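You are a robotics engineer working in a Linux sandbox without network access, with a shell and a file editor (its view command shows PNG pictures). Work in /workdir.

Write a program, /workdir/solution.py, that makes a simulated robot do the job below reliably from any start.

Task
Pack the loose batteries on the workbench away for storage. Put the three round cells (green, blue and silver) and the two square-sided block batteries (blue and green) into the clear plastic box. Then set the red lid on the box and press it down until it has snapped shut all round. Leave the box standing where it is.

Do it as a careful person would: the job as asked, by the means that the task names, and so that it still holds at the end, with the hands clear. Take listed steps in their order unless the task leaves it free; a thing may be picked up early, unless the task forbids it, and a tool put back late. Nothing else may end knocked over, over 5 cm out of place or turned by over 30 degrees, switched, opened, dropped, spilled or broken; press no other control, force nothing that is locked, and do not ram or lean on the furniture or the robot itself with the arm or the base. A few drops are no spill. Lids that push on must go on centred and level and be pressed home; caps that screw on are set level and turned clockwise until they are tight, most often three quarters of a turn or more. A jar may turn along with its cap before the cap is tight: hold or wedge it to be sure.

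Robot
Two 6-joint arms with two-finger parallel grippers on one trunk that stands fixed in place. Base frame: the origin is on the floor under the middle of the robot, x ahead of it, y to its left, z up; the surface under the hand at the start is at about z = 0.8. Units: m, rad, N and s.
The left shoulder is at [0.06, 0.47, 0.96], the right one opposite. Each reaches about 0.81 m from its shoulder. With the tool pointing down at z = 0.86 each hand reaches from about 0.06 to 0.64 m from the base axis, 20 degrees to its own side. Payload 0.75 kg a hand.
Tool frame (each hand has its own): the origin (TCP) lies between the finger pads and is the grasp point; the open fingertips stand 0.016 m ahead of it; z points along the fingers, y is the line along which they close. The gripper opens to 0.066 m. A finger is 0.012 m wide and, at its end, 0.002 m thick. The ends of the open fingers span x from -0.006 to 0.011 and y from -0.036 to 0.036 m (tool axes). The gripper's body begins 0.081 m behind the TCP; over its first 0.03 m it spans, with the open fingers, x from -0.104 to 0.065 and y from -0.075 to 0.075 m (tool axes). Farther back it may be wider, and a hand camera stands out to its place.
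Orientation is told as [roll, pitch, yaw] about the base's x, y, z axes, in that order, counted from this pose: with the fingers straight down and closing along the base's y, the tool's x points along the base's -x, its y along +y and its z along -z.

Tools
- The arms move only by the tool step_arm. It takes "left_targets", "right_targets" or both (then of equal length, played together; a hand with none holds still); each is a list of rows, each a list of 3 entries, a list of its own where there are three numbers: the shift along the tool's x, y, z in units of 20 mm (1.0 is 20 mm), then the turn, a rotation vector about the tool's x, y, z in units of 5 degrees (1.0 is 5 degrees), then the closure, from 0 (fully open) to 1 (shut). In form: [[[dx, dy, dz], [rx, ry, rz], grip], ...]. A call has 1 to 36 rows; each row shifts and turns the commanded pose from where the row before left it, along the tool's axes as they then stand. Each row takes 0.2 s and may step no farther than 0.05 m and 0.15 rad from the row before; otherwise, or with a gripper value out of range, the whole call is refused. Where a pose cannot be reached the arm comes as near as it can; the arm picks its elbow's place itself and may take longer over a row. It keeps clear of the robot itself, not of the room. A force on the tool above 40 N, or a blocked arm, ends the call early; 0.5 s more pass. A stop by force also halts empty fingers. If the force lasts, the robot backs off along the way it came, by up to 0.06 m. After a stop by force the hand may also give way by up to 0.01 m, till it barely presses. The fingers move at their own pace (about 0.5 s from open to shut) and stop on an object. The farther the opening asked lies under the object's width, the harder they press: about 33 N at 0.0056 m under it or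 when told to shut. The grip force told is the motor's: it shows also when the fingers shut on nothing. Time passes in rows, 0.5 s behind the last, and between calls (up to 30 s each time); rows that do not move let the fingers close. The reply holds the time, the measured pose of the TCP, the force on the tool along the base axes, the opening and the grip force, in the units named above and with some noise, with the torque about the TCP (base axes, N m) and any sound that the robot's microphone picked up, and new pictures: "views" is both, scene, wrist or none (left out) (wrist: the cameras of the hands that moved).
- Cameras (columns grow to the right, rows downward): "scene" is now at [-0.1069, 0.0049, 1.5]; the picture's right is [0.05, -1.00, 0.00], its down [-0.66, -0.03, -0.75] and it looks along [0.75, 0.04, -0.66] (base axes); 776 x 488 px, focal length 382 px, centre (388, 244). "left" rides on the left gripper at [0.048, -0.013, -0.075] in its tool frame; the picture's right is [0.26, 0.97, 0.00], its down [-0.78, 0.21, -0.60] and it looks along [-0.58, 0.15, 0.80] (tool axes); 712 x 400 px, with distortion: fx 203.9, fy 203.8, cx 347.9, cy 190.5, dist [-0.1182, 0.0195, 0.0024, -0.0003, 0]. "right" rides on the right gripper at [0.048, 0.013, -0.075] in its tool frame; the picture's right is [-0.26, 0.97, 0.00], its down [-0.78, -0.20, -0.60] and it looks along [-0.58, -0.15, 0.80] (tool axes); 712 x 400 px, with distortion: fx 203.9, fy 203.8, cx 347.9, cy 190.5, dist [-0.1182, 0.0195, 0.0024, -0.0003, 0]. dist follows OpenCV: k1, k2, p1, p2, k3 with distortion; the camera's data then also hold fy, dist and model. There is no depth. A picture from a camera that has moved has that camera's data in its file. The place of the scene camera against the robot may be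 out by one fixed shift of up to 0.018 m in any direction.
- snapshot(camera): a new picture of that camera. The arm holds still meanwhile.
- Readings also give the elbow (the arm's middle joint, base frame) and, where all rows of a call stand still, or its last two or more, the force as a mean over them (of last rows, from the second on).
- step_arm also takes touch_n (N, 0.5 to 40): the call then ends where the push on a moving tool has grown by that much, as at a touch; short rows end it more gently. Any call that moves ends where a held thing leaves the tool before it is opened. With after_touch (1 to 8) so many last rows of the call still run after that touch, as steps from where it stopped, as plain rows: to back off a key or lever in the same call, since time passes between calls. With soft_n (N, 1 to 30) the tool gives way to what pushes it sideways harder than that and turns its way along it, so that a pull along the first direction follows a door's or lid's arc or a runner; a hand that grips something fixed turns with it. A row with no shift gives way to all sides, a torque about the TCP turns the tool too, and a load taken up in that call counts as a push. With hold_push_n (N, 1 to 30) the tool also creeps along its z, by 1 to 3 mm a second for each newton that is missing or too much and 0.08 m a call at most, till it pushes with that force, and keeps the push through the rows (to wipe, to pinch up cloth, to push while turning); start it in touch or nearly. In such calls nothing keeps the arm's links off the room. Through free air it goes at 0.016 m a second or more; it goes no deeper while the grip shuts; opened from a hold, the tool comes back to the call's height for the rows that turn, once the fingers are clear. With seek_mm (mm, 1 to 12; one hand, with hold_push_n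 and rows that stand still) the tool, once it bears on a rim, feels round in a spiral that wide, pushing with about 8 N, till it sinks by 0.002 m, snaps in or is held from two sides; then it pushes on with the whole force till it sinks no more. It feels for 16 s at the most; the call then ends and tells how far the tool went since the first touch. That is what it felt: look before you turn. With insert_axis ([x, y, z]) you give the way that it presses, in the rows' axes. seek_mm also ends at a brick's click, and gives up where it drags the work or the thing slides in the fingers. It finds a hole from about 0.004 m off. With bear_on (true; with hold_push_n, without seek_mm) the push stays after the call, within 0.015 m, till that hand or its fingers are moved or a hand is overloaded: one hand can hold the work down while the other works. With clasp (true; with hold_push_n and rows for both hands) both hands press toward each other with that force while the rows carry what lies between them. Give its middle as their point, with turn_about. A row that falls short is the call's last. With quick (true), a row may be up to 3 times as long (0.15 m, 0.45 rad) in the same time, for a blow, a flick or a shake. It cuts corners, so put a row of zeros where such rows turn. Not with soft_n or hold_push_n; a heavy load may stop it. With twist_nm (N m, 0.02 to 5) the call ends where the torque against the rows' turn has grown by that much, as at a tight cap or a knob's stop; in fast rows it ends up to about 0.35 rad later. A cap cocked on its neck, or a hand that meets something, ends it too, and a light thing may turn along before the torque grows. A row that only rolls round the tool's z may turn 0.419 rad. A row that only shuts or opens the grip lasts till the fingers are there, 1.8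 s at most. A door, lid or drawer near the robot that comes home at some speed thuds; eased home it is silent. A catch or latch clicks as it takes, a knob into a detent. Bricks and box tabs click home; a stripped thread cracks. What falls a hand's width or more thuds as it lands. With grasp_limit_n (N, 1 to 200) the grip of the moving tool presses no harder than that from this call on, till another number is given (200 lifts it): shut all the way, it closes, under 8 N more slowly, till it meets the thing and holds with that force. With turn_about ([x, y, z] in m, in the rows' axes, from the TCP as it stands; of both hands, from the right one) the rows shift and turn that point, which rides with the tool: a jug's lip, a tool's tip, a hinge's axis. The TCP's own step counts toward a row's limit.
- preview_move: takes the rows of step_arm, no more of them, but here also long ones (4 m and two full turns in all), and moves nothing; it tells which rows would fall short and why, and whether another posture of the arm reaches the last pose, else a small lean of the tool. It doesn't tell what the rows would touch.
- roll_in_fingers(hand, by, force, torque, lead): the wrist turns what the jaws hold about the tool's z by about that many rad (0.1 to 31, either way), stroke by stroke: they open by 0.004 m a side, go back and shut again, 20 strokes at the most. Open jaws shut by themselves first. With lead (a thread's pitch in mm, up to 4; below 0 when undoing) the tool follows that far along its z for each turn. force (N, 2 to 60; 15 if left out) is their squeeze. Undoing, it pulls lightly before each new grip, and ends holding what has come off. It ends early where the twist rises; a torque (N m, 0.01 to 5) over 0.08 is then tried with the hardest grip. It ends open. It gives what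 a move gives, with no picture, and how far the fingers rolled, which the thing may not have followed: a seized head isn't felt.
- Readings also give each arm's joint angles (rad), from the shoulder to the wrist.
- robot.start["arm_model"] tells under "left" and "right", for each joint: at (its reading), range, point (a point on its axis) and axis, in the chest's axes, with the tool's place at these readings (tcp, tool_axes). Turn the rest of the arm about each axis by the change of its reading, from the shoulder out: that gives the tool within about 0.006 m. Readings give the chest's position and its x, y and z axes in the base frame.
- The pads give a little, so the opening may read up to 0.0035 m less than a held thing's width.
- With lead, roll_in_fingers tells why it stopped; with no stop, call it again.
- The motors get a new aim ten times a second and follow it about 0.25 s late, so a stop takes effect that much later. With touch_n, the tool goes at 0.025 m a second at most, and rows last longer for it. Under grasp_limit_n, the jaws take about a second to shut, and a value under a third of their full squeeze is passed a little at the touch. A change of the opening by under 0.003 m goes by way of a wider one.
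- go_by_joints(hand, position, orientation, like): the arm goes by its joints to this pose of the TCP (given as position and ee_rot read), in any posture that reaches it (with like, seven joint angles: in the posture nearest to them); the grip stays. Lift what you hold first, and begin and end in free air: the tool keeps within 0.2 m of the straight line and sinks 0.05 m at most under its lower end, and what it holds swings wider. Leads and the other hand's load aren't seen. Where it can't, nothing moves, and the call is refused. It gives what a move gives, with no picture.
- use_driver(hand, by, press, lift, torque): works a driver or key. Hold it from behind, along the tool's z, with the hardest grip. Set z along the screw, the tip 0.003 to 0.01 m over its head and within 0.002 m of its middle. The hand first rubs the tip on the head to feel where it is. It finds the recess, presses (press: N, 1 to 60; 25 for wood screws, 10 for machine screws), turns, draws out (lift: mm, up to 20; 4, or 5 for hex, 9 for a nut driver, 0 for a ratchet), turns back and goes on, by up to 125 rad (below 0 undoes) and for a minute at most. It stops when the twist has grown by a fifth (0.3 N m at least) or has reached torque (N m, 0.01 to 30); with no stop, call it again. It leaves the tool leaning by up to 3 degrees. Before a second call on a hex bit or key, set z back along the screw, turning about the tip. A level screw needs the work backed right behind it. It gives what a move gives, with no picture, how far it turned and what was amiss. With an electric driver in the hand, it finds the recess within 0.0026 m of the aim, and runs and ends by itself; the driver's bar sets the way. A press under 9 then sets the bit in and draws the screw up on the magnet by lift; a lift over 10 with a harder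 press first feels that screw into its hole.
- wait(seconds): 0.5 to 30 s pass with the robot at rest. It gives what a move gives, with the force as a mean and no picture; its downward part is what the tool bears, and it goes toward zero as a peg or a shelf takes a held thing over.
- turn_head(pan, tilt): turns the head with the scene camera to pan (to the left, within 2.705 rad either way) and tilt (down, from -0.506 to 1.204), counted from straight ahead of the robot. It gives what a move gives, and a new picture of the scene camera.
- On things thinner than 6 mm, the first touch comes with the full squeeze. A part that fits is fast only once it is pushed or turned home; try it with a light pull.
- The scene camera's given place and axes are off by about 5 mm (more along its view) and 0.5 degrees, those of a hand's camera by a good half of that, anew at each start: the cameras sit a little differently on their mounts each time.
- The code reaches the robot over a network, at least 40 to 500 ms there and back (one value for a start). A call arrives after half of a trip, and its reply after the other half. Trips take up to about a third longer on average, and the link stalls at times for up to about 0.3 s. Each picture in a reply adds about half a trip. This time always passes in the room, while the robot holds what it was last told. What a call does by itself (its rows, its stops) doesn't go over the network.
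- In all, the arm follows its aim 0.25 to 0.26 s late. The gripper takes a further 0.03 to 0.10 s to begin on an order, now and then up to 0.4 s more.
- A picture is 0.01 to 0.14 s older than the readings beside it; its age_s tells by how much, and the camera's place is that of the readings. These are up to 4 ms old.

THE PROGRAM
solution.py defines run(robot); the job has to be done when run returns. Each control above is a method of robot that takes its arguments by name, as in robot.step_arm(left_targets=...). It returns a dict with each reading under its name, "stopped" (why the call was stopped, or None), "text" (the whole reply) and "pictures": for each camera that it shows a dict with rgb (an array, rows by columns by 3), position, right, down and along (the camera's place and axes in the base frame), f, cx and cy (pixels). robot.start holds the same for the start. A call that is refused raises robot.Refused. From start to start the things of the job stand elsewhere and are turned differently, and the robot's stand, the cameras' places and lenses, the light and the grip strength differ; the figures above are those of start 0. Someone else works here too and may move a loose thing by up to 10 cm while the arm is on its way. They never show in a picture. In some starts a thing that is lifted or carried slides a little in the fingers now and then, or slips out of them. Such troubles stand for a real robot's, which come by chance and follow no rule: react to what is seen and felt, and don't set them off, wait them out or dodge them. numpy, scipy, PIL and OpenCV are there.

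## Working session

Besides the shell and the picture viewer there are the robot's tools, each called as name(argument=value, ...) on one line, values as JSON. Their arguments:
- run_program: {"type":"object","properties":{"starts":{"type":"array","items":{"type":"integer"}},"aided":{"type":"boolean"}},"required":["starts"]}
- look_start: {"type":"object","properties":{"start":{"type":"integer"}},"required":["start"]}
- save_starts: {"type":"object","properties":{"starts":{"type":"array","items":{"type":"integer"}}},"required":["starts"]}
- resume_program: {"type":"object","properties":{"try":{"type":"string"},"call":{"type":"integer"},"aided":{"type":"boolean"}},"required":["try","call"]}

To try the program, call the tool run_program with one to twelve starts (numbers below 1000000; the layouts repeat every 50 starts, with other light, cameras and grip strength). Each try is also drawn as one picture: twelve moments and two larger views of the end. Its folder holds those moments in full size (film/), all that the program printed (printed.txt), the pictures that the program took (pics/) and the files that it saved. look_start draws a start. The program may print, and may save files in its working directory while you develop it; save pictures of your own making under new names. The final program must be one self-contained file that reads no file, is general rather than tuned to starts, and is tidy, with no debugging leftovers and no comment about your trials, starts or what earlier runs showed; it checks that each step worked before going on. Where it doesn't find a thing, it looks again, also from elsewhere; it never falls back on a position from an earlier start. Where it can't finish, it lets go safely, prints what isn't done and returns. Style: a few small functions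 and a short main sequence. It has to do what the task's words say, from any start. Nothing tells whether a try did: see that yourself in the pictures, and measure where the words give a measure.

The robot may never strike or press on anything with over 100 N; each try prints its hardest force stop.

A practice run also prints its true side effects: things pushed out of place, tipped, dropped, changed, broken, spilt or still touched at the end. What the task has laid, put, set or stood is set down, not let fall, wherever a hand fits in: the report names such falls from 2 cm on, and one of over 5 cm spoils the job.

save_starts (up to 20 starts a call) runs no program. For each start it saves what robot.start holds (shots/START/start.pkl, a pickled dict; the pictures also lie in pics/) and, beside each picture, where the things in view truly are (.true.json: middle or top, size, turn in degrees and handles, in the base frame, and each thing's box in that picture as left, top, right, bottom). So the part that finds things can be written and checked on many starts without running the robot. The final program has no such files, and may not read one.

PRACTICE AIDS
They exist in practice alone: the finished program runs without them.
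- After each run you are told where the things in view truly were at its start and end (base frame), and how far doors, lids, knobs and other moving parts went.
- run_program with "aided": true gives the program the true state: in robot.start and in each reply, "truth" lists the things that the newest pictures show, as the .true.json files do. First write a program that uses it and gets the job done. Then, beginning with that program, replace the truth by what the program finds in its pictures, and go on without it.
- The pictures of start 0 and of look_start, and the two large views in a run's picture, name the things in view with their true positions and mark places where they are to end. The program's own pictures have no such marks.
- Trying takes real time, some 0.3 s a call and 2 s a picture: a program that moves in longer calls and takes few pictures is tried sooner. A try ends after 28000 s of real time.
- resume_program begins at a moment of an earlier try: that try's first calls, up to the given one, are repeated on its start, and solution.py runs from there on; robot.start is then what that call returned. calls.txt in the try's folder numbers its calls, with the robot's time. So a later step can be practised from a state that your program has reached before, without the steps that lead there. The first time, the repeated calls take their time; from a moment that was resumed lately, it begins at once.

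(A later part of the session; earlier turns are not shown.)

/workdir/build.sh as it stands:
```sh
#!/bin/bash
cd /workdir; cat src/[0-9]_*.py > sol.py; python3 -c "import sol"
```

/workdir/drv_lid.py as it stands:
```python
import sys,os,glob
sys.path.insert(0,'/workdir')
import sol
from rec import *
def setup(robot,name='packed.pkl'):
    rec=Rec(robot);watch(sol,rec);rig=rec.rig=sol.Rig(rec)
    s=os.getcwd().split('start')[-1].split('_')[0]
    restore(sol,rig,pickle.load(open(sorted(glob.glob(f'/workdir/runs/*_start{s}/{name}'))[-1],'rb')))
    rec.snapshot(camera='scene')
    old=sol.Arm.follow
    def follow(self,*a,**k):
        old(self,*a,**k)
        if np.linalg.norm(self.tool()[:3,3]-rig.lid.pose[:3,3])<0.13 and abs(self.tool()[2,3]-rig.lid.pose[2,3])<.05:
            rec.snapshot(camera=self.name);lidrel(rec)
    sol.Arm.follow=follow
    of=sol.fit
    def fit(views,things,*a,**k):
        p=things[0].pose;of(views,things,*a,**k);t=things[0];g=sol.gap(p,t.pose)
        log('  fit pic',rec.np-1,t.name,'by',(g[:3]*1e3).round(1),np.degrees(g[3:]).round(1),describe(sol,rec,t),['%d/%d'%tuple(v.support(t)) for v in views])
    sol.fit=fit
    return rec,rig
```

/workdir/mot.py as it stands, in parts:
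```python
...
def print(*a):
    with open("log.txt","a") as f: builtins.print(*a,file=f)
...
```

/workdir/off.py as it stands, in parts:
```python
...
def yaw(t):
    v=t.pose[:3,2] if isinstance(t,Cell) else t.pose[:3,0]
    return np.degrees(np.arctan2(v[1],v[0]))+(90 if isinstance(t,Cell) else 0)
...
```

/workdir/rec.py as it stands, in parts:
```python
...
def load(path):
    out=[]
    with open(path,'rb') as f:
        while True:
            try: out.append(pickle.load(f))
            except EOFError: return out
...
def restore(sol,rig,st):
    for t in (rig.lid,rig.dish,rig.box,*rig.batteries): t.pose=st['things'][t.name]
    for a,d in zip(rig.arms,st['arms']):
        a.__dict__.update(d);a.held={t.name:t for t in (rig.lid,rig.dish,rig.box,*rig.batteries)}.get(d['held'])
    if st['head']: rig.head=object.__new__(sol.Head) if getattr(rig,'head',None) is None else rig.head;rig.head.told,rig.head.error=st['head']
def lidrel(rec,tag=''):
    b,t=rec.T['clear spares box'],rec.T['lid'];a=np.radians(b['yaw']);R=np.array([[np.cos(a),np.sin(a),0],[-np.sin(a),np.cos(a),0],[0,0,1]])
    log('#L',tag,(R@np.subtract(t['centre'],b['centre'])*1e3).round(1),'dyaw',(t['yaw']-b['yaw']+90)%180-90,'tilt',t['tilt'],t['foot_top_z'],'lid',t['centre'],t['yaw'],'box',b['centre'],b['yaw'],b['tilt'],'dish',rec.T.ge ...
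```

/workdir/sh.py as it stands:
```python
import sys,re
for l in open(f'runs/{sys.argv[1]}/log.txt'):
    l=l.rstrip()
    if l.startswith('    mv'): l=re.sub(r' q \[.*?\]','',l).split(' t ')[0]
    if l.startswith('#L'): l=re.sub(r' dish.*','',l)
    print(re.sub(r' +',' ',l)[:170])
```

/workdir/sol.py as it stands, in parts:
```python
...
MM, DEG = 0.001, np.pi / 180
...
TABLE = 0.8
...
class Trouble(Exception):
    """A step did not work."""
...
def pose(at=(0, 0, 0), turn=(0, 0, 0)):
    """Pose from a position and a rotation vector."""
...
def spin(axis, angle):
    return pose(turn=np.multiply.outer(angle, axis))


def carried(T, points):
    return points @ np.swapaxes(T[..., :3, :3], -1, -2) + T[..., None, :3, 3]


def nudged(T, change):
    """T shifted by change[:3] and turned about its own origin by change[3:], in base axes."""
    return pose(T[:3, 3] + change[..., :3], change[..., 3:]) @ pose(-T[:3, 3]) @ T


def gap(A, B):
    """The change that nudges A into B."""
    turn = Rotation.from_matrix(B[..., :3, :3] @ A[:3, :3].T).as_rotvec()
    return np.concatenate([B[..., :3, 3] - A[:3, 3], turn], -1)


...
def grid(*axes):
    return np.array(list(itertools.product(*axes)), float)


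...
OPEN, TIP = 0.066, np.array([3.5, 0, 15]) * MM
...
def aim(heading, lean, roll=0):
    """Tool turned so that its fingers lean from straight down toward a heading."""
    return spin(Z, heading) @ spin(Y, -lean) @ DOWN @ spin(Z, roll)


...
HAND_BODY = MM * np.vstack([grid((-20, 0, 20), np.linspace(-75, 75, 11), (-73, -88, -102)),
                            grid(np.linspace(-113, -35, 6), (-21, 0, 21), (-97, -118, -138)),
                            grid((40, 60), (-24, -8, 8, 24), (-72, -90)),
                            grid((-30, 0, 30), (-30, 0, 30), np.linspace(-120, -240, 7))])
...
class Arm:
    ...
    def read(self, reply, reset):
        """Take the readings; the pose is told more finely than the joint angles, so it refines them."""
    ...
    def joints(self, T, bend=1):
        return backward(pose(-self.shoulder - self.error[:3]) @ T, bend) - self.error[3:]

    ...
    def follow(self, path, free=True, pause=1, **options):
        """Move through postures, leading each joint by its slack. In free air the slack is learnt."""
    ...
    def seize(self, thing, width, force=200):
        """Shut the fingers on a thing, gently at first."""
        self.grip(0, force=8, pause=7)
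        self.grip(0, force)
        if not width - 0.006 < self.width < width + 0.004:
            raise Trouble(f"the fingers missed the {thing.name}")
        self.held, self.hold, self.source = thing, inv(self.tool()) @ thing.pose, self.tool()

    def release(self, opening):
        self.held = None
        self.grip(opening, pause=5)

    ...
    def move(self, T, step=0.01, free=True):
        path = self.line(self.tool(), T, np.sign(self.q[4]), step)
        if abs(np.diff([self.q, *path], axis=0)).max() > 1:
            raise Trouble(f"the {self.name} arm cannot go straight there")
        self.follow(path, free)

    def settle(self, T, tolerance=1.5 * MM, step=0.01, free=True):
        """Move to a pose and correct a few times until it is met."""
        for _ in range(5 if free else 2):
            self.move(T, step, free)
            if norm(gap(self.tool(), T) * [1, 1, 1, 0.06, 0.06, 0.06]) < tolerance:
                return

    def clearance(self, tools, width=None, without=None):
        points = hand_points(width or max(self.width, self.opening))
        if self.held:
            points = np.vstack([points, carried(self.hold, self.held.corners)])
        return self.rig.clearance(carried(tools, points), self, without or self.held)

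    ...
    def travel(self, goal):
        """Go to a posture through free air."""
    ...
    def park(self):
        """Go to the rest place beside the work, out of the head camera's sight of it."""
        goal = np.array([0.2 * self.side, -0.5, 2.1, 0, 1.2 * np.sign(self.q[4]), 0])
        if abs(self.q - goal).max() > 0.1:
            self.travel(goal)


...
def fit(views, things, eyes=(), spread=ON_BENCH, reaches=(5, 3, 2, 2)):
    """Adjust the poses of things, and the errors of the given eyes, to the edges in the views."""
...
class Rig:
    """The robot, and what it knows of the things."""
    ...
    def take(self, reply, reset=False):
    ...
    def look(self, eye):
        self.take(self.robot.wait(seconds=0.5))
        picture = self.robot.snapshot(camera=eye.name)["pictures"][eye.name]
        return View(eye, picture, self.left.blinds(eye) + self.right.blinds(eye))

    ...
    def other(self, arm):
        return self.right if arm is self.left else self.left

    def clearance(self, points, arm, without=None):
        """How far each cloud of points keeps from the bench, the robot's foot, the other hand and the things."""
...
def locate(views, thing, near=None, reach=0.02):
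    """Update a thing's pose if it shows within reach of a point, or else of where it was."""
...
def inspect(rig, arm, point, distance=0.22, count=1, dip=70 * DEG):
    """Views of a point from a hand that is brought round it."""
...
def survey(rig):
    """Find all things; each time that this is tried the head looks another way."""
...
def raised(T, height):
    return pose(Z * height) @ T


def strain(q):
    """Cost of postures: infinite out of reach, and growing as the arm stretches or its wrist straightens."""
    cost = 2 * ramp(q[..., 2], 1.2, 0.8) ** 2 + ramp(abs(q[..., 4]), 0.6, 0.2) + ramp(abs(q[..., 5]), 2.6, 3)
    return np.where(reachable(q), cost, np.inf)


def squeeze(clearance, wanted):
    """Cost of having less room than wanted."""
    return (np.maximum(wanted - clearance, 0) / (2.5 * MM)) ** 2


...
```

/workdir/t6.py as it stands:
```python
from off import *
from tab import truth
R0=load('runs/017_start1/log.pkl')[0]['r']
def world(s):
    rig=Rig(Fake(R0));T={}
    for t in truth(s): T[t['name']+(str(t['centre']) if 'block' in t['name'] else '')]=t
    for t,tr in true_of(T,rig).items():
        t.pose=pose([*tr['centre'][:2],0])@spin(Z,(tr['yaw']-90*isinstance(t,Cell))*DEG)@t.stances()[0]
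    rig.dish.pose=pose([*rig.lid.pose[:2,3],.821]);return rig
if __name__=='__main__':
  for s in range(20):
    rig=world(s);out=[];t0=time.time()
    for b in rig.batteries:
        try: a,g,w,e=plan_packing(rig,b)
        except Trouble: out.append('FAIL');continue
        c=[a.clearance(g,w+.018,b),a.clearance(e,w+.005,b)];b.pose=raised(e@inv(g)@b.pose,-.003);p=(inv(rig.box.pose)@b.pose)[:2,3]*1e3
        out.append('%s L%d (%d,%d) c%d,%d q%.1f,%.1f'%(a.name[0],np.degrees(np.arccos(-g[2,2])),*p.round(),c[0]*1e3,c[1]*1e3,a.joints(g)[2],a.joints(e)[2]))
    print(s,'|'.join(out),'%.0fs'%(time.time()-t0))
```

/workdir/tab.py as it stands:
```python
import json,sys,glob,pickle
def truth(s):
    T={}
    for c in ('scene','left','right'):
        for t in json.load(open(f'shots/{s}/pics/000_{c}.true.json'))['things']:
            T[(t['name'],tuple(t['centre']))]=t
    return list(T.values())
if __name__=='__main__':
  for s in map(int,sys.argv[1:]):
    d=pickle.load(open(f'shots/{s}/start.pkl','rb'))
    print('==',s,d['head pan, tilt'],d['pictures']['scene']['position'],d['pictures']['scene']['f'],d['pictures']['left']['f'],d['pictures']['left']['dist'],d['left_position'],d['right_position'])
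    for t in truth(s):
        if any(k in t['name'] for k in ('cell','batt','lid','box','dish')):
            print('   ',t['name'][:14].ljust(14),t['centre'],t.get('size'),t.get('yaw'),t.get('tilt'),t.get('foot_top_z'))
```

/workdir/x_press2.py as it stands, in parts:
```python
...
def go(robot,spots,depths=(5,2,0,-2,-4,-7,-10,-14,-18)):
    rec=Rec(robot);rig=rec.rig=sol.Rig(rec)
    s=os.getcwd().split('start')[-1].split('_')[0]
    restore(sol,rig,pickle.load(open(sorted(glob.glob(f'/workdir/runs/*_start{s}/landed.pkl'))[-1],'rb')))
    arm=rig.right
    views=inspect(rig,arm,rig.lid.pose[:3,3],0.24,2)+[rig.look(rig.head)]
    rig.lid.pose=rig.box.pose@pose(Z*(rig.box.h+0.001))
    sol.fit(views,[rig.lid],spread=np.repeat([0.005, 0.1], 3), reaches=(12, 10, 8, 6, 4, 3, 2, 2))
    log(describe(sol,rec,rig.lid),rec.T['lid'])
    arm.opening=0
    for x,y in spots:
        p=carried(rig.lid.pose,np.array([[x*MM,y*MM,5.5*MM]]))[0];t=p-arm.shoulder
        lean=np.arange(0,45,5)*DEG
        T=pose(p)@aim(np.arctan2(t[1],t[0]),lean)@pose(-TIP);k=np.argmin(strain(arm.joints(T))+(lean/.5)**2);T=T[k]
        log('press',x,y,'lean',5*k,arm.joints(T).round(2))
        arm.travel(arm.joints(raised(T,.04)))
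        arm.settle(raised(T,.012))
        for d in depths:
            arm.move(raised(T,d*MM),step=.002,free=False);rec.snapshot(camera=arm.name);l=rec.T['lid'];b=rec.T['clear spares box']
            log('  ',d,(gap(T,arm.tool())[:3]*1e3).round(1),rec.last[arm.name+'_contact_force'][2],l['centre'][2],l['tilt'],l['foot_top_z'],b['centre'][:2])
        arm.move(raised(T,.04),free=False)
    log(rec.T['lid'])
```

```bash
cd /workdir && cat > src/8_lid.py <<'E'
# ---------------------------------------------------------------- the lid

PITCH, BITE, CARRY = 20 * DEG, 0.01, 0.925

# The lid fits the rim within a millimetre, so it is hooked over the far end and then over the far side of the box.
LANDING = ((4, 4, 20, 3.5, 0), (4, 4, 13, 3.5, 0), (-2, 4, 13, 3.5, 0), (-3.5, 4, 4.5, 1, 5),
           (-4, -3.5, 4.5, 1, 5), (-4.5, -4.5, 4, 3.5, 1))


class Pinch:
    """A way to move the lid by a corner, one finger on top and one under its skirt; it is too wide to grasp across."""

    def __init__(self, lid, start, goal, arm, bend, corner, angle, roll):
        self.lid, self.start, self.goal, self.arm, self.bend, self.corner, self.angle = lid, start, goal, arm, bend, corner, angle
        outward = corner * [np.cos(angle), np.sin(angle), 0]
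        self.edge = pose(corner * [lid.a - lid.r, lid.b - lid.r, 0] + lid.r * outward - lid.h * Z)
        self.grasp = (self.edge @ aim(np.arctan2(-outward[1], -outward[0]), np.pi / 2 - PITCH, roll)
                      @ pose(np.sign(roll) * (lid.h + MM) * Y + BITE * Z - TIP))

    def tool(self, lid_pose, short=0):
        return lid_pose @ self.grasp @ pose(-short * Z)

    def landing(self, lengthwise, across, height, end_dip, side_dip):
        """The goal, shifted (mm) and dipped (degrees) away from the held corner, which is raised."""
        shift = Z * height - self.corner * [lengthwise, across, 0]
        dip = np.cross(self.corner * [end_dip, side_dip, 0], Z)
        return self.goal @ self.edge @ pose(shift * MM, dip * DEG) @ inv(self.edge)

    def passage(self):
        """Tool poses that carry the lid from over its start to over its goal."""
        A, B = (pose([*T[:2, 3], CARRY], Z * np.arctan2(T[1, 0], T[0, 0])) for T in (self.start, self.goal))
        return self.tool(nudged(A, np.outer(np.linspace(0, 1, 16), gap(A, B))))

    def cost(self):
        arm = self.arm
        tools = np.array([self.tool(self.start, 0.03), self.tool(self.start), *self.passage(),
                          self.tool(self.goal), self.tool(self.goal, 0.03)])
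        path = arm.joints(tools, self.bend)
        cost = strain(path).max() + (abs(np.diff(path, axis=0)).max() / 0.5) ** 4 + ((self.angle - 35 * DEG) / 0.25) ** 2
        if cost == np.inf:
            return cost
        return cost + (self.bend < 0) + squeeze(arm.rig.clearance(carried(tools, HAND_BODY), arm, self.lid).min(), 14 * MM)


def best_pinch(rig, start, goals):
    pinches = [Pinch(rig.lid, start, *options) for options in itertools.product(
        goals, rig.arms, (1, -1), grid((1, -1), (1, -1), (0,)), np.arange(28, 53, 8) * DEG, (np.pi / 2, -np.pi / 2))]
    costs = [pinch.cost() for pinch in pinches]
    return min(costs), pinches[np.argmin(costs)]


def plan_lid(rig):
    """The next move of the lid: onto the box or, where no arm can do that well, round on the spot first."""
    lid, box = rig.lid, rig.box
    seats = box.pose @ pose(Z * (box.h + lid.h)) @ spin(Z, np.array([0, np.pi]))
    best, plan = best_pinch(rig, lid.pose, seats)
    for turn in np.array([-30, 30, -55, 55, -80, 80]) * DEG:
        if best > 5:
            between = lid.pose @ spin(Z, turn)
            cost, pinch = best_pinch(rig, lid.pose, [between])
            cost += 4 + best_pinch(rig, between, seats)[0]
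            if cost < best:
                best, plan = cost, pinch
    if best > 25:
        raise Trouble("no way to take the lid to the box")
    return plan


def take_lid(rig, pinch):
    arm, lid = pinch.arm, rig.lid
    rig.other(arm).park()
    arm.opening = 0.036
    arm.travel(arm.joints(raised(pinch.tool(lid.pose, 0.03), 0.06), pinch.bend))
    arm.settle(raised(pinch.tool(lid.pose, 0.03), 0.01), 3 * MM)
    fit([rig.look(arm)], [lid], spread=np.repeat([2 * MM, 0.5 * DEG], 3), reaches=(10, 6, 4, 3, 2))
    arm.settle(pinch.tool(lid.pose, 0.015))
    arm.settle(pinch.tool(lid.pose), step=0.005, free=False)
    arm.seize(lid, 2 * lid.h + 2 * MM)
    arm.hold = inv(pinch.grasp)
    arm.move(pinch.passage()[0], step=0.006)


def sight_held_lid(rig, arm, views):
    fit(views, [rig.lid], spread=np.repeat([0.005, 0.1], 3), reaches=(12, 10, 8, 6, 4, 3, 2, 2))
    arm.hold = inv(arm.tool()) @ rig.lid.pose


def let_go(arm, opening):
    arm.release(opening)
    arm.move(arm.tool() @ pose(-0.028 * Z), step=0.004, free=False)
    arm.move(raised(arm.tool(), 0.06))


def set_on_box(rig, pinch):
    arm = pinch.arm
    arm.move(pinch.tool(pinch.landing(0, 0, 45, 0, 0)))
    views = inspect(rig, rig.other(arm), rig.lid.pose[:3, 3], dip=35 * DEG) + [rig.look(rig.head)]
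    sight_held_lid(rig, arm, views + [rig.look(arm)])
    first, *rest = (pinch.landing(*stage) @ inv(arm.hold) for stage in LANDING)
    arm.settle(first)
    for T in rest:
        arm.move(T, step=0.003, free=False)
    let_go(arm, arm.width + 0.006)


def move_lid(rig):
    pinch = plan_lid(rig)
    arm = pinch.arm
    take_lid(rig, pinch)
    arm.follow(arm.joints(pinch.passage(), pinch.bend))
    if pinch.goal[2, 3] > TABLE + 0.06:
        return set_on_box(rig, pinch)
    arm.settle(raised(pinch.tool(pinch.goal), 0.028))
    arm.move(pinch.tool(pinch.goal), step=0.004, free=False)
    let_go(arm, 0.036)
    rig.lid.pose = pinch.goal


E
./build.sh; cat t7.py; cat > solution.py <<'E'
import sys
sys.path.insert(0,'/workdir')
from drv_lid import *
from sol import *
def run(robot):
    rec,rig=setup(robot,'landed.pkl');arm=rig.right;arm.opening=0
    rig.take(rec.wait(seconds=.5),True)
    arm.move(raised(arm.tool(),.05),free=False);rig.take(rec.wait(seconds=.5))
    views=inspect(rig,arm,rig.lid.pose[:3,3],0.24,2)+[rig.look(rig.head)]
    rig.lid.pose=rig.box.pose@pose(Z*(rig.box.h+0.001))
    sol.fit(views,[rig.lid],spread=np.repeat([0.005, 0.1], 3), reaches=(12, 10, 8, 6, 4, 3, 2, 2))
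    sol.BITE=.007;sol.CARRY=.885
    c,p=best_pinch(rig,rig.lid.pose,[rig.lid.pose])
    take_lid(rig,p);rig.look(rig.head);lidrel(rec,'end')
E
sed -n '300,310p' runs/029_start5/calls.txt; tail -1 runs/028_start5/calls.txt
```

```text
from t6 import *
def parked(rig):
    for a in rig.arms: a.q=np.array([0.2*a.side,-.5,2.1,0,1.2,0])
    for b in rig.batteries: b.pose=None
def show(rig):
  t0=time.time()
  for i in range(3):
    try: p=plan_lid(rig)
    except Trouble: print('FAIL');return
    a=p.arm;A=p.tool(p.start,20*DEG);low=p.goal[2,3]<.86;B=p.tool(p.goal,20*DEG) if low else p.tool(p.landing(0,.003,4*DEG));az=lambda T:np.degrees(np.arctan2(T[1,2],T[0,2]))
    print('    %s bend %d roll %d az %.0f -> %.0f cost %.1f clr %s q %s %s %.1fs'%(a.name,p.bend,np.sign(p.roll),az(A),az(B),p.cost(),(rig.clearance(carried(np.array([A,B]),HAND_BODY),a,rig.lid)*1e3).round(),a.joints(A,p.bend),a.joints(B,p.bend),time.time()-t0))
    if not low: return
    rig.lid.pose=p.goal
if __name__=='__main__':
  for s in range(20):
    rig=world(s);parked(rig);print(s,round(yaw(rig.box))%180);show(rig)
300 477.1 s step_arm
301 477.2 s snapshot
302 478.6 s step_arm
303 478.7 s snapshot
304 480.1 s step_arm
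305 480.1 s snapshot
306 481.5 s step_arm
307 481.6 s snapshot
308 483.0 s step_arm
309 483.0 s snapshot
310 484.6 s step_arm
402 590.4 s step_arm
```

resume_program(try="029_start5", call=305, aided=true)

```text
start 5: the program crashed; ended at 529 s after 43 calls; force stops 0; side effects: none; picture: runs/030_start5/film.png
truly, at the start (base frame, m): green rechargeable cell middle [0.45, 0.15, 0.807], turned 0.0 degrees; clear spares box middle [0.317, 0.013, 0.83], turned -82.0 degrees; blue rechargeable cell middle [0.39, 0.15, 0.807], turned 0.0 degrees; silver rechargeable cell middle [0.33, 0.15, 0.807], turned 0.0 degrees; block battery middle [0.444, 0.0, 0.824], turned -56.0 degrees; block battery middle [0.418, -0.057, 0.824], turned -175.0 degrees; lid middle [0.36, -0.19, 0.85], turned -90.0 degrees; steel parts dish middle [0.36, -0.19, 0.821], turned -90.0 degrees; large nut middle [0.538, -0.14, 0.803], turned -90.0 degrees; large washer middle [0.553, -0.175, 0.801], turned -10.0 degrees; wing nut middle [0.558, -0.215, 0.807], turned -50.0 degrees; soldering iron cord middle [0.578, 0.005, 0.808]; brass wool tip cleaner middle [0.61, -0.165, 0.814], turned -90.0 degrees; circuit board with a cold joint middle [0.6, -0.28, 0.806], turned -84.0 degrees; red spare board middle [0.55, 0.145, 0.804], turned -79.0 degrees; soldering iron middle [0.7, -0.085, 0.838], turned 90.0 degrees
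truly, at the end (base frame, m): clear spares box middle [0.317, 0.002, 0.83], turned -80.0 degrees; block battery middle [0.319, 0.049, 0.828], turned 49.0 degrees; block battery middle [0.295, 0.039, 0.828], turned 99.0 degrees; lid middle [0.317, 0.002, 0.861], turned -80.0 degrees; red spare board middle [0.55, 0.145, 0.804], turned -79.0 degrees; soldering iron cord middle [0.578, 0.005, 0.808]; steel parts dish middle [0.36, -0.19, 0.821], turned -90.0 degrees; large nut middle [0.538, -0.14, 0.803], turned -90.0 degrees; heat dial middle [0.68, 0.05, 0.83], turned to -125.0 degrees (shut -125.0, open 125.0); soldering station switch middle [0.684, 0.088, 0.827], turned to -10.0 degrees (shut -10.0, open 10.0); purple spare board middle [0.545, -0.455, 0.804], turned -113.0 degrees; large washer middle [0.553, -0.175, 0.801], turned -10.0 degrees; touch stylus middle [0.631, 0.281, 0.804], turned 104.0 degrees; cross screwdriver middle [0.69, 0.205, 0.815], turned -6.0 degrees; parts scale tare button middle [0.574, -0.675, 0.819], slid to -0.0 (shut 0.0, open 0.002); brass wool tip cleaner middle [0.61, -0.165, 0.814], turned -90.0 degrees
truly, parts that move: parts scale tare button slides from 0 (shut) to 2 (open) mm: -0 at the start, -0 to -0 on the way, -0 at the end; heat dial turns from -125 (shut) to 125 (open) degrees: -125 at the start, -125 to -125 on the way, -125 at the end; soldering station switch turns from -10 (shut) to 10 (open) degrees: -10 at the start, -10 to -10 on the way, -10 at the end
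Traceback (most recent call last):
  File "solution.py", line 14, in run
    take_lid(rig,p);rig.look(rig.head);lidrel(rec,'end')
    ~~~~~~~~^^^^^^^
  File "/workdir/sol.py", line 1093, in take_lid
    arm.move(pinch.passage()[0], step=0.006)
    ~~~~~~~~^^^^^^^^^^^^^^^^^^^^^^^^^^^^^^^^
  File "/workdir/sol.py", line 246, in move
    self.follow(path, free)
    ~~~~~~~~~~~^^^^^^^^^^^^
  File "/workdir/drv_lid.py", line 12, in follow
    old(self,*a,**k)
    ~~~^^^^^^^^^^^^^
  File "/workdir/rec.py", line 36, in follow
    try: old(self,path,free,pause,**k)
         ~~~^^^^^^^^^^^^^^^^^^^^^^^^^^
  File "/workdir/sol.py", line 213, in follow
    self.rig.take(self.rig.robot.step_arm(**{self.name + "_targets": rows[i:i + 36]}, **options))
    ~~~~~~~~~~~~~^^^^^^^^^^^^^^^^^^^^^^^^^^^^^^^^^^^^^^^^^^^^^^^^^^^^^^^^^^^^^^^^^^^^^^^^^^^^^^^^
  File "/workdir/sol.py", line 718, in take
    raise Trouble(f"the {lost.name} slipped out of the fingers")
sol.Trouble: the red lid slipped out of the fingers
```

```bash
cd /workdir && python3 sh.py 030_start5 | tail -8; grep '!' runs/030_start5/log.txt
```

```text
 mv 37 l [0.3552 0.0966 0.8597] e [-0.3 1.6 -3.3] [0.4 0.2 0.1] F [6.8, -2.6, -4.4] w 0.0359
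#L [ 0. 0. 31.] dyaw 0.0 tilt 0 [0.852, 0.869] lid [0.318, 0.003, 0.861] -82.0 box [0.318, 0.003, 0.83] -82.0 0
 mv 39 l [0.3543 0.0947 0.8647] e [-0.8 -1.9 5. ] [-0.7 -0.1 -0.3] F [-4.8, 2.7, 4.2] w 0.0179
#L [ 0. 0. 31.] dyaw 0.0 tilt 0 [0.852, 0.869] lid [0.318, 0.003, 0.861] -82.0 box [0.318, 0.003, 0.83] -82.0 0
 mv 41 l [0.3541 0.0947 0.8652] e [-0.3 0. 0.5] [-0. -0. -0.2] F [-4.0, 0.9, 1.4] w 0.0169
#L [-0.1 -1. 31. ] dyaw 0.0 tilt 0 [0.852, 0.869] lid [0.318, 0.003, 0.861] -82.0 box [0.319, 0.003, 0.83] -82.0 0
 ! 43 step_arm stopped in row 5 (left hand): the held thing left the tool; the commanded pose is now the measured one ['stopped in row 5 (left hand): the held thing left 
 mv 43 l [0.3545 0.0957 0.8802] e [-1.7 2.3 -8. ] [ 0.5 -0.3 -0.7] F [-2.7, 1.3, 3.5] w 0.0
  ! 43 step_arm stopped in row 5 (left hand): the held thing left the tool; the commanded pose is now the measured one ['stopped in row 5 (left hand): the held thing left the tool; the commanded pose is now the measured one']
```

```bash
cd /workdir && cat > solution.py <<'E'
import sys
sys.path.insert(0,'/workdir')
from drv_lid import *
from sol import *
def run(robot):
    rec,rig=setup(robot,'landed.pkl');arm=rig.left;arm.opening=0
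    rig.take(rec.wait(seconds=.5),True);T=arm.tool()
    for k in range(1,8): arm.move(raised(T,.003*k),free=False)
E
```

```text
(no output)
```

resume_program(try="030_start5", call=347, aided=true)

```text
start 5: the program crashed; ended at 531 s after 5 calls; force stops 0; side effects: none; picture: runs/031_start5/film.png
truly, at the start (base frame, m): green rechargeable cell middle [0.45, 0.15, 0.807], turned 0.0 degrees; clear spares box middle [0.317, 0.013, 0.83], turned -82.0 degrees; blue rechargeable cell middle [0.39, 0.15, 0.807], turned 0.0 degrees; silver rechargeable cell middle [0.33, 0.15, 0.807], turned 0.0 degrees; block battery middle [0.444, 0.0, 0.824], turned -56.0 degrees; block battery middle [0.418, -0.057, 0.824], turned -175.0 degrees; lid middle [0.36, -0.19, 0.85], turned -90.0 degrees; steel parts dish middle [0.36, -0.19, 0.821], turned -90.0 degrees; large nut middle [0.538, -0.14, 0.803], turned -90.0 degrees; large washer middle [0.553, -0.175, 0.801], turned -10.0 degrees; wing nut middle [0.558, -0.215, 0.807], turned -50.0 degrees; soldering iron cord middle [0.578, 0.005, 0.808]; brass wool tip cleaner middle [0.61, -0.165, 0.814], turned -90.0 degrees; circuit board with a cold joint middle [0.6, -0.28, 0.806], turned -84.0 degrees; red spare board middle [0.55, 0.145, 0.804], turned -79.0 degrees; soldering iron middle [0.7, -0.085, 0.838], turned 90.0 degrees
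truly, at the end (base frame, m): clear spares box middle [0.317, -0.001, 0.83], turned -79.0 degrees; block battery middle [0.318, 0.048, 0.828], turned 48.0 degrees; block battery middle [0.294, 0.035, 0.828], turned 101.0 degrees; lid middle [0.317, -0.002, 0.861], turned -79.0 degrees; red spare board middle [0.55, 0.145, 0.804], turned -79.0 degrees; soldering iron cord middle [0.578, 0.005, 0.808]; steel parts dish middle [0.36, -0.19, 0.821], turned -90.0 degrees; large nut middle [0.538, -0.14, 0.803], turned -90.0 degrees; heat dial middle [0.68, 0.05, 0.83], turned to -125.0 degrees (shut -125.0, open 125.0); soldering station switch middle [0.684, 0.088, 0.827], turned to -10.0 degrees (shut -10.0, open 10.0); large washer middle [0.553, -0.175, 0.801], turned -10.0 degrees; purple spare board middle [0.545, -0.455, 0.804], turned -113.0 degrees; touch stylus middle [0.631, 0.281, 0.804], turned 104.0 degrees; cross screwdriver middle [0.69, 0.205, 0.815], turned -6.0 degrees; brass wool tip cleaner middle [0.61, -0.165, 0.814], turned -90.0 degrees; parts scale tare button middle [0.574, -0.675, 0.819], slid to -0.0 (shut 0.0, open 0.002)
truly, parts that move: heat dial turns from -125 (shut) to 125 (open) degrees: -125 at the start, -125 to -125 on the way, -125 at the end; soldering station switch turns from -10 (shut) to 10 (open) degrees: -10 at the start, -10 to -10 on the way, -10 at the end; parts scale tare button slides from 0 (shut) to 2 (open) mm: -0 at the start, -0 to -0 on the way, -0 at the end
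Traceback (most recent call last):
  File "solution.py", line 8, in run
    for k in range(1,8): arm.move(raised(T,.003*k),free=False)
                         ~~~~~~~~^^^^^^^^^^^^^^^^^^^^^^^^^^^^^
  File "/workdir/sol.py", line 246, in move
    self.follow(path, free)
    ~~~~~~~~~~~^^^^^^^^^^^^
  File "/workdir/drv_lid.py", line 12, in follow
    old(self,*a,**k)
    ~~~^^^^^^^^^^^^^
  File "/workdir/rec.py", line 36, in follow
    try: old(self,path,free,pause,**k)
         ~~~^^^^^^^^^^^^^^^^^^^^^^^^^^
  File "/workdir/sol.py", line 213, in follow
    self.rig.take(self.rig.robot.step_arm(**{self.name + "_targets": rows[i:i + 36]}, **options))
    ~~~~~~~~~~~~~^^^^^^^^^^^^^^^^^^^^^^^^^^^^^^^^^^^^^^^^^^^^^^^^^^^^^^^^^^^^^^^^^^^^^^^^^^^^^^^^
  File "/workdir/sol.py", line 720, in take
    raise Trouble(reply["stopped"])
sol.Trouble: stopped in row 3 (left hand): the held thing left the tool; the commanded pose is now the measured one
```

```bash
cd /workdir && python3 sh.py 031_start5 | grep -v '^ mv'
```

```text
#L [ 0. 0. 30.] dyaw 0.0 tilt 1 [0.852, 0.871] lid [0.318, 0.003, 0.861] -81.0 box [0.318, 0.003, 0.831] -81.0 1
 ! 5 step_arm stopped in row 3 (left hand): the held thing left the tool; the commanded pose is now the measured one ['stopped in row 3 (left hand): the held thing left t
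```

```bash
cd /workdir && python3 - <<'E'
s=open('x_press2.py').read()
s=s.replace("""    rec=Rec(robot);rig=rec.rig=sol.Rig(rec)
    s=os.getcwd().split('start')[-1].split('_')[0]
    restore(sol,rig,pickle.load(open(sorted(glob.glob(f'/workdir/runs/*_start{s}/landed.pkl'))[-1],'rb')))
""","""    rec=Rec(robot);rig=rec.rig=sol.Rig(rec)
    survey(rig)
    for i in range(2):
        sol.move_lid(rig)
        for a in rig.arms: a.park()
        if rig.lid.pose[2,3]>.856: break
        sol.locate(sol.inspect(rig,rig.right,rig.lid.pose[:3,3])+[rig.look(rig.head)],rig.lid)
    rig.look(rig.head);lidrel(rec)
""")
open('x_press3.py','w').write(s)
E
cat > solution.py <<'E'
import sys
sys.path.insert(0,'/workdir')
from x_press3 import go
def run(robot): go(robot,((0,0),),(5,3,2,1,0,-1,-2,-4,-7,-10,-14,-18,-24))
E
```

```text
(no output)
```

run_program(starts=[5,2], aided=true)

```text
start 5: the program ran to its end; ended at 252 s after 127 calls; force stops 0; side effects: none; picture: runs/032_start5/film.png
truly, at the start (base frame, m): green rechargeable cell middle [0.45, 0.15, 0.807], turned 0.0 degrees; clear spares box middle [0.317, 0.013, 0.83], turned -82.0 degrees; blue rechargeable cell middle [0.39, 0.15, 0.807], turned 0.0 degrees; silver rechargeable cell middle [0.33, 0.15, 0.807], turned 0.0 degrees; block battery middle [0.444, 0.0, 0.824], turned -56.0 degrees; block battery middle [0.418, -0.057, 0.824], turned -175.0 degrees; lid middle [0.36, -0.19, 0.85], turned -90.0 degrees; steel parts dish middle [0.36, -0.19, 0.821], turned -90.0 degrees; large nut middle [0.538, -0.14, 0.803], turned -90.0 degrees; large washer middle [0.553, -0.175, 0.801], turned -10.0 degrees; wing nut middle [0.558, -0.215, 0.807], turned -50.0 degrees; soldering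 iron cord middle [0.578, 0.005, 0.808]; brass wool tip cleaner middle [0.61, -0.165, 0.814], turned -90.0 degrees; circuit board with a cold joint middle [0.6, -0.28, 0.806], turned -84.0 degrees; red spare board middle [0.55, 0.145, 0.804], turned -79.0 degrees; soldering iron middle [0.7, -0.085, 0.838], turned 90.0 degrees
truly, at the end (base frame, m): green rechargeable cell middle [0.45, 0.15, 0.807], turned 0.0 degrees; clear spares box middle [0.315, 0.012, 0.83], turned -82.0 degrees; blue rechargeable cell middle [0.39, 0.15, 0.807], turned 0.0 degrees; silver rechargeable cell middle [0.33, 0.15, 0.807], turned 0.0 degrees; block battery middle [0.444, 0.0, 0.824], turned -56.0 degrees; block battery middle [0.418, -0.057, 0.824], turned -175.0 degrees; lid middle [0.315, 0.012, 0.861], turned -82.0 degrees; steel parts dish middle [0.36, -0.19, 0.821], turned -89.0 degrees; soldering iron cord middle [0.578, 0.005, 0.808]; large nut middle [0.538, -0.14, 0.803], turned -90.0 degrees; red spare board middle [0.55, 0.145, 0.804], turned -79.0 degrees; large washer middle [0.553, -0.175, 0.801], turned -10.0 degrees; black spare board middle [0.545, 0.455, 0.804], turned -116.0 degrees; wing nut middle [0.558, -0.215, 0.807], turned -50.0 degrees; brass wool tip cleaner middle [0.61, -0.165, 0.814], turned -90.0 degrees; heat dial middle [0.68, 0.05, 0.83], turned to -125.0 degrees (shut -125.0, open 125.0)
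truly, parts that move: parts scale tare button slides from 0 (shut) to 2 (open) mm: -0 at the start, -0 to -0 on the way, -0 at the end; heat dial turns from -125 (shut) to 125 (open) degrees: -125 at the start, -125 to -125 on the way, -125 at the end; soldering station switch turns from -10 (shut) to 10 (open) degrees: -10 at the start, -10 to -10 on the way, -10 at the end

start 2: the program ran to its end; ended at 298 s after 146 calls; force stops 0; side effects: none; picture: runs/032_start2/film.png
truly, at the start (base frame, m): green rechargeable cell middle [0.5, 0.15, 0.807], turned 0.0 degrees; clear spares box middle [0.391, 0.015, 0.83], turned -68.0 degrees; blue rechargeable cell middle [0.44, 0.15, 0.807], turned 0.0 degrees; silver rechargeable cell middle [0.38, 0.15, 0.807], turned 0.0 degrees; block battery middle [0.503, 0.096, 0.824], turned -17.0 degrees; block battery middle [0.522, -0.025, 0.824], turned -8.0 degrees; lid middle [0.41, -0.19, 0.85], turned -90.0 degrees; steel parts dish middle [0.41, -0.19, 0.821], turned -90.0 degrees; red spare board middle [0.6, 0.145, 0.804], turned -79.0 degrees
truly, at the end (base frame, m): green rechargeable cell middle [0.5, 0.15, 0.807], turned 0.0 degrees; clear spares box middle [0.391, 0.015, 0.83], turned -68.0 degrees; blue rechargeable cell middle [0.44, 0.15, 0.807], turned 0.0 degrees; silver rechargeable cell middle [0.38, 0.15, 0.807], turned 0.0 degrees; block battery middle [0.503, 0.096, 0.824], turned -17.0 degrees; block battery middle [0.522, -0.025, 0.824], turned -8.0 degrees; lid middle [0.414, -0.195, 0.85], turned 0.0 degrees; steel parts dish middle [0.41, -0.189, 0.821], turned -89.0 degrees; soldering iron cord middle [0.628, 0.005, 0.808]; red spare board middle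 [0.6, 0.145, 0.804], turned -79.0 degrees; large nut middle [0.588, -0.14, 0.803], turned -90.0 degrees; large washer middle [0.603, -0.175, 0.801], turned -10.0 degrees; wing nut middle [0.608, -0.215, 0.807], turned -50.0 degrees; brass wool tip cleaner middle [0.66, -0.165, 0.814], turned -90.0 degrees; heat dial middle [0.73, 0.05, 0.83], turned to -125.0 degrees (shut -125.0, open 125.0); soldering iron middle [0.75, -0.085, 0.838], turned 90.0 degrees
truly, parts that move: parts scale tare button slides from 0 (shut) to 2 (open) mm: -0 at the start, -0 to -0 on the way, -0 at the end; heat dial turns from -125 (shut) to 125 (open) degrees: -125 at the start, -125 to -125 on the way, -125 at the end; soldering station switch turns from -10 (shut) to 10 (open) degrees: -10 at the start, -10 to -10 on the way, -10 at the end
```

```bash
cd /workdir && sed 's/  */ /g' runs/032_start*/log.txt
```

```text
#L [203.3 -57.3 20. ] dyaw 68.0 tilt 0 [0.842, 0.859] lid [0.414, -0.195, 0.85] 0.0 box [0.391, 0.015, 0.83] -68.0 0 dish [0.41, -0.189, 0.821]
[0.3909 0.0144 0.8606] yaw 111.6 tilt 0.0 ERR [-23.1 209.4 10.6] -68.4 tt 0 {'name': 'lid', 'centre': [0.414, -0.195, 0.85], 'size': [0.17, 0.098, 0.017], 'yaw': 0.0, 'tilt': 0, 'foot_top_z': [0.842, 0.859]}
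press 0 0 lean 15 [0.99 0.71 1.11 0. 1.02 0.02]
 5 [1.3 0. 6.1] -3.7 0.85 0 [0.842, 0.859] [0.391, 0.015]
 3 [ 1.4 -0.6 1.7] -5.3 0.85 0 [0.842, 0.859] [0.391, 0.015]
 2 [1.9 1.2 2.4] -0.7 0.85 0 [0.842, 0.859] [0.391, 0.015]
 1 [2. 1.2 2.8] -0.8 0.85 0 [0.842, 0.859] [0.391, 0.015]
 0 [0.7 1. 2.8] -3.5 0.85 0 [0.842, 0.859] [0.391, 0.015]
 -1 [ 0.7 0. -1.6] -5.3 0.85 0 [0.842, 0.859] [0.391, 0.015]
 -2 [ 1.4 0.6 -0.6] -3.7 0.85 0 [0.842, 0.859] [0.391, 0.015]
 -4 [ 1.2 -0.2 -2.8] -2.1 0.85 0 [0.842, 0.859] [0.391, 0.015]
 -7 [ 0.5 0.3 -6.9] -3.5 0.85 0 [0.842, 0.859] [0.391, 0.015]
 -10 [ 1.4 1.5 -6. ] -1.9 0.85 0 [0.842, 0.859] [0.391, 0.015]
 -14 [ 1.2 0.1 -13.5] -4.3 0.85 0 [0.842, 0.859] [0.391, 0.015]
 -18 [ 1.6 1.3 -16.2] 0.1 0.85 0 [0.842, 0.859] [0.391, 0.015]
 -24 [ 2.2 1.5 -23. ] -3.0 0.85 0 [0.842, 0.859] [0.391, 0.015]
{'name': 'lid', 'centre': [0.414, -0.195, 0.85], 'size': [0.17, 0.098, 0.017], 'yaw': 0.0, 'tilt': 0, 'foot_top_z': [0.842, 0.859]}
#L [-1. 0.1 31. ] dyaw 0.0 tilt 0 [0.852, 0.869] lid [0.313, 0.009, 0.861] -82.0 box [0.313, 0.008, 0.83] -82.0 0 dish [0.36, -0.19, 0.821]
[0.3222 0.013 0.8603] yaw 98.8 tilt 0.2 ERR [ 9.2 4. -0.7] 0.8 tt 0 {'name': 'lid', 'centre': [0.313, 0.009, 0.861], 'size': [0.17, 0.098, 0.017], 'yaw': -82.0, 'tilt': 0, 'foot_top_z': [0.852, 0.869]}
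press 0 0 lean 10 [ 1.08 0.66 1.21 -0.06 1.17 0.02]
 5 [-0. -2. 5.8] -2.7 0.861 0 [0.852, 0.869] [0.313, 0.008]
 3 [ 0.9 -0.9 5.2] 2.2 0.861 0 [0.852, 0.869] [0.313, 0.008]
 2 [ 1. -0.2 5.2] -1.9 0.861 0 [0.852, 0.869] [0.313, 0.008]
 ! 107 step_arm None ['heard: snap']
 1 [ 0.5 -1.9 1.3] -4.3 0.861 0 [0.852, 0.869] [0.313, 0.008]
 0 [ 1.2 -0.4 2.5] 0.2 0.861 0 [0.852, 0.869] [0.313, 0.008]
 -1 [1.1 0.2 1.4] 0.5 0.861 0 [0.852, 0.869] [0.313, 0.009]
 -2 [1.4 0.3 1.4] 4.6 0.861 0 [0.852, 0.869] [0.313, 0.009]
 -4 [1.4 0.4 1.4] -2.4 0.861 0 [0.852, 0.869] [0.313, 0.009]
 -7 [1.5 0.5 1.3] 2.9 0.861 0 [0.852, 0.869] [0.313, 0.009]
 -10 [1.8 0.7 1.8] 5.1 0.861 0 [0.852, 0.869] [0.314, 0.009]
 -14 [2.1 1.6 1.7] 6.3 0.861 0 [0.852, 0.869] [0.314, 0.011]
 -18 [2.6 2.2 2.1] 6.3 0.861 0 [0.852, 0.869] [0.315, 0.011]
 -24 [3.2 3.4 1.8] 11.8 0.861 0 [0.852, 0.869] [0.315, 0.013]
{'name': 'lid', 'centre': [0.315, 0.012, 0.861], 'size': [0.17, 0.098, 0.017], 'yaw': -82.0, 'tilt': 0, 'foot_top_z': [0.852, 0.869]}
```

```bash
cd /workdir && cat > t7.py <<'E'
from t6 import *
def parked(rig):
    for a in rig.arms: a.q=np.array([0.2*a.side,-.5,2.1,0,1.2,0])
    for b in rig.batteries: b.pose=None
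def show(rig):
  t0=time.time()
  for i in range(3):
    try: p=plan_lid(rig)
    except Trouble: print('FAIL');return
    a=p.arm;A=p.tool(p.start);low=p.goal[2,3]<.86;B=p.tool(p.goal);az=lambda T:np.degrees(np.arctan2(T[1,2],T[0,2]))
    print('    %s b%d r%d ang %d az %.0f>%.0f cost %.1f clr %s q %s %s %.0fs'%(a.name[0],p.bend,np.sign(p.grasp[2,1]),round(p.angle/DEG),az(A),az(B),p.cost(),(rig.clearance(carried(np.array([A,B]),HAND_BODY),a,rig.lid)*1e3).round(),a.joints(A,p.bend)[2:].round(1),a.joints(B,p.bend)[2:].round(1),time.time()-t0))
    if not low: return
    rig.lid.pose=p.goal
if __name__=='__main__':
  for s in range(20):
    rig=world(s);parked(rig);print(s,round(yaw(rig.box))%180,rig.box.pose[:2,3],rig.lid.pose[:2,3],end='');show(rig)
E
python3 t7.py | sed 's/  */ /g'; cat > solution.py <<'E'
import sys
sys.path.insert(0,'/workdir')
from x_press2 import go
def run(robot): go(robot,((0,0),),(5,-18,10))
E
sed -i 's/step=.002,free=False/step=.008,free=False/' x_press2.py
```

```text
Traceback (most recent call last):
  File "/workdir/t7.py", line 16, in <module>
    rig=world(s);parked(rig);print(s,round(yaw(rig.box))%180,rig.box.pose[:2,3],rig.lid.pose[:2,3],end='');show(rig)
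  File "/workdir/t6.py", line 9, in world
    rig.dish.pose=pose([*rig.lid.pose[:2,3],.821]);return rig
                  ~~~~^^^^^^^^^^^^^^^^^^^^^^^^^^^^
  File "/workdir/sol.py", line 29, in pose
    at, turn = np.broadcast_arrays(np.asarray(at, float), np.asarray(turn, float))
                                   ~~~~~~~~~~^^^^^^^^^^^
ValueError: setting an array element with a sequence. The requested array has an inhomogeneous shape after 1 dimensions. The detected shape was (3,) + inhomogeneous part.
```

resume_program(try="026_start5", call=282, aided=true)

```text
start 5: the program ran to its end; ended at 480 s after 21 calls; force stops 0; side effects: none; picture: runs/033_start5/film.png
truly, at the start (base frame, m): green rechargeable cell middle [0.45, 0.15, 0.807], turned 0.0 degrees; clear spares box middle [0.317, 0.013, 0.83], turned -82.0 degrees; blue rechargeable cell middle [0.39, 0.15, 0.807], turned 0.0 degrees; silver rechargeable cell middle [0.33, 0.15, 0.807], turned 0.0 degrees; block battery middle [0.444, 0.0, 0.824], turned -56.0 degrees; block battery middle [0.418, -0.057, 0.824], turned -175.0 degrees; lid middle [0.36, -0.19, 0.85], turned -90.0 degrees; steel parts dish middle [0.36, -0.19, 0.821], turned -90.0 degrees; large nut middle [0.538, -0.14, 0.803], turned -90.0 degrees; large washer middle [0.553, -0.175, 0.801], turned -10.0 degrees; wing nut middle [0.558, -0.215, 0.807], turned -50.0 degrees; soldering iron cord middle [0.578, 0.005, 0.808]; brass wool tip cleaner middle [0.61, -0.165, 0.814], turned -90.0 degrees; circuit board with a cold joint middle [0.6, -0.28, 0.806], turned -84.0 degrees; red spare board middle [0.55, 0.145, 0.804], turned -79.0 degrees; soldering iron middle [0.7, -0.085, 0.838], turned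 90.0 degrees
truly, at the end (base frame, m): clear spares box middle [0.32, 0.007, 0.83], turned -82.0 degrees; lid middle [0.32, 0.007, 0.859], turned -82.0 degrees; steel parts dish middle [0.36, -0.19, 0.821], turned -90.0 degrees; soldering iron cord middle [0.578, 0.005, 0.808]; large nut middle [0.538, -0.14, 0.803], turned -90.0 degrees; red spare board middle [0.55, 0.145, 0.804], turned -79.0 degrees; large washer middle [0.553, -0.175, 0.801], turned -10.0 degrees; black spare board middle [0.545, 0.455, 0.804], turned -116.0 degrees; wing nut middle [0.558, -0.215, 0.807], turned -50.0 degrees; brass wool tip cleaner middle [0.61, -0.165, 0.814], turned -90.0 degrees; heat dial middle [0.68, 0.05, 0.83], turned to -125.0 degrees (shut -125.0, open 125.0); soldering iron middle [0.7, -0.085, 0.838], turned 90.0 degrees; soldering station switch middle [0.684, 0.088, 0.827], turned to -10.0 degrees (shut -10.0, open 10.0); marker pen middle [0.61, 0.38, 0.809], turned -20.0 degrees; circuit board with a cold joint middle [0.6, -0.28, 0.806], turned -84.0 degrees; iron stand middle [0.711, -0.085, 0.827], turned -90.0 degrees
truly, parts that move: parts scale tare button slides from 0 (shut) to 2 (open) mm: -0 at the start, -0 to -0 on the way, -0 at the end; heat dial turns from -125 (shut) to 125 (open) degrees: -125 at the start, -125 to -125 on the way, -125 at the end; soldering station switch turns from -10 (shut) to 10 (open) degrees: -10 at the start, -10 to -10 on the way, -10 at the end
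```

```bash
cd /workdir && sed 's/  */ /g' runs/033_start*/log.txt
```

```text
[0.3265 0.0074 0.8602] yaw 98.6 tilt 0.0 ERR [ 8.5 4.4 -0.8] 0.6 tt 0 {'name': 'lid', 'centre': [0.318, 0.003, 0.861], 'size': [0.17, 0.098, 0.017], 'yaw': -82.0, 'tilt': 0, 'foot_top_z': [0.852, 0.869]}
press 0 0 lean 10 [ 1.07 0.65 1.22 -0.06 1.16 0.02]
 5 [-0.9 -0.2 4. ] -3.2 0.861 0 [0.852, 0.869] [0.318, 0.003]
 ! 17 step_arm None ['heard: snap']
 -18 [1.9 4.1 0.4] 12.9 0.859 0 [0.851, 0.868] [0.32, 0.007]
 10 [-0.4 1. 13.9] 1.5 0.859 0 [0.851, 0.868] [0.32, 0.007]
{'name': 'lid', 'centre': [0.32, 0.007, 0.859], 'size': [0.17, 0.098, 0.017], 'yaw': -82.0, 'tilt': 0, 'foot_top_z': [0.851, 0.868]}
```

```bash
cd /workdir && sed -n 1,10p t6.py
```

```text
from off import *
from tab import truth
R0=load('runs/017_start1/log.pkl')[0]['r']
def world(s):
    rig=Rig(Fake(R0));T={}
    for t in truth(s): T[t['name']+(str(t['centre']) if 'block' in t['name'] else '')]=t
    for t,tr in true_of(T,rig).items():
        t.pose=pose([*tr['centre'][:2],0])@spin(Z,(tr['yaw']-90*isinstance(t,Cell))*DEG)@t.stances()[0]
    rig.dish.pose=pose([*rig.lid.pose[:2,3],.821]);return rig
if __name__=='__main__':
```

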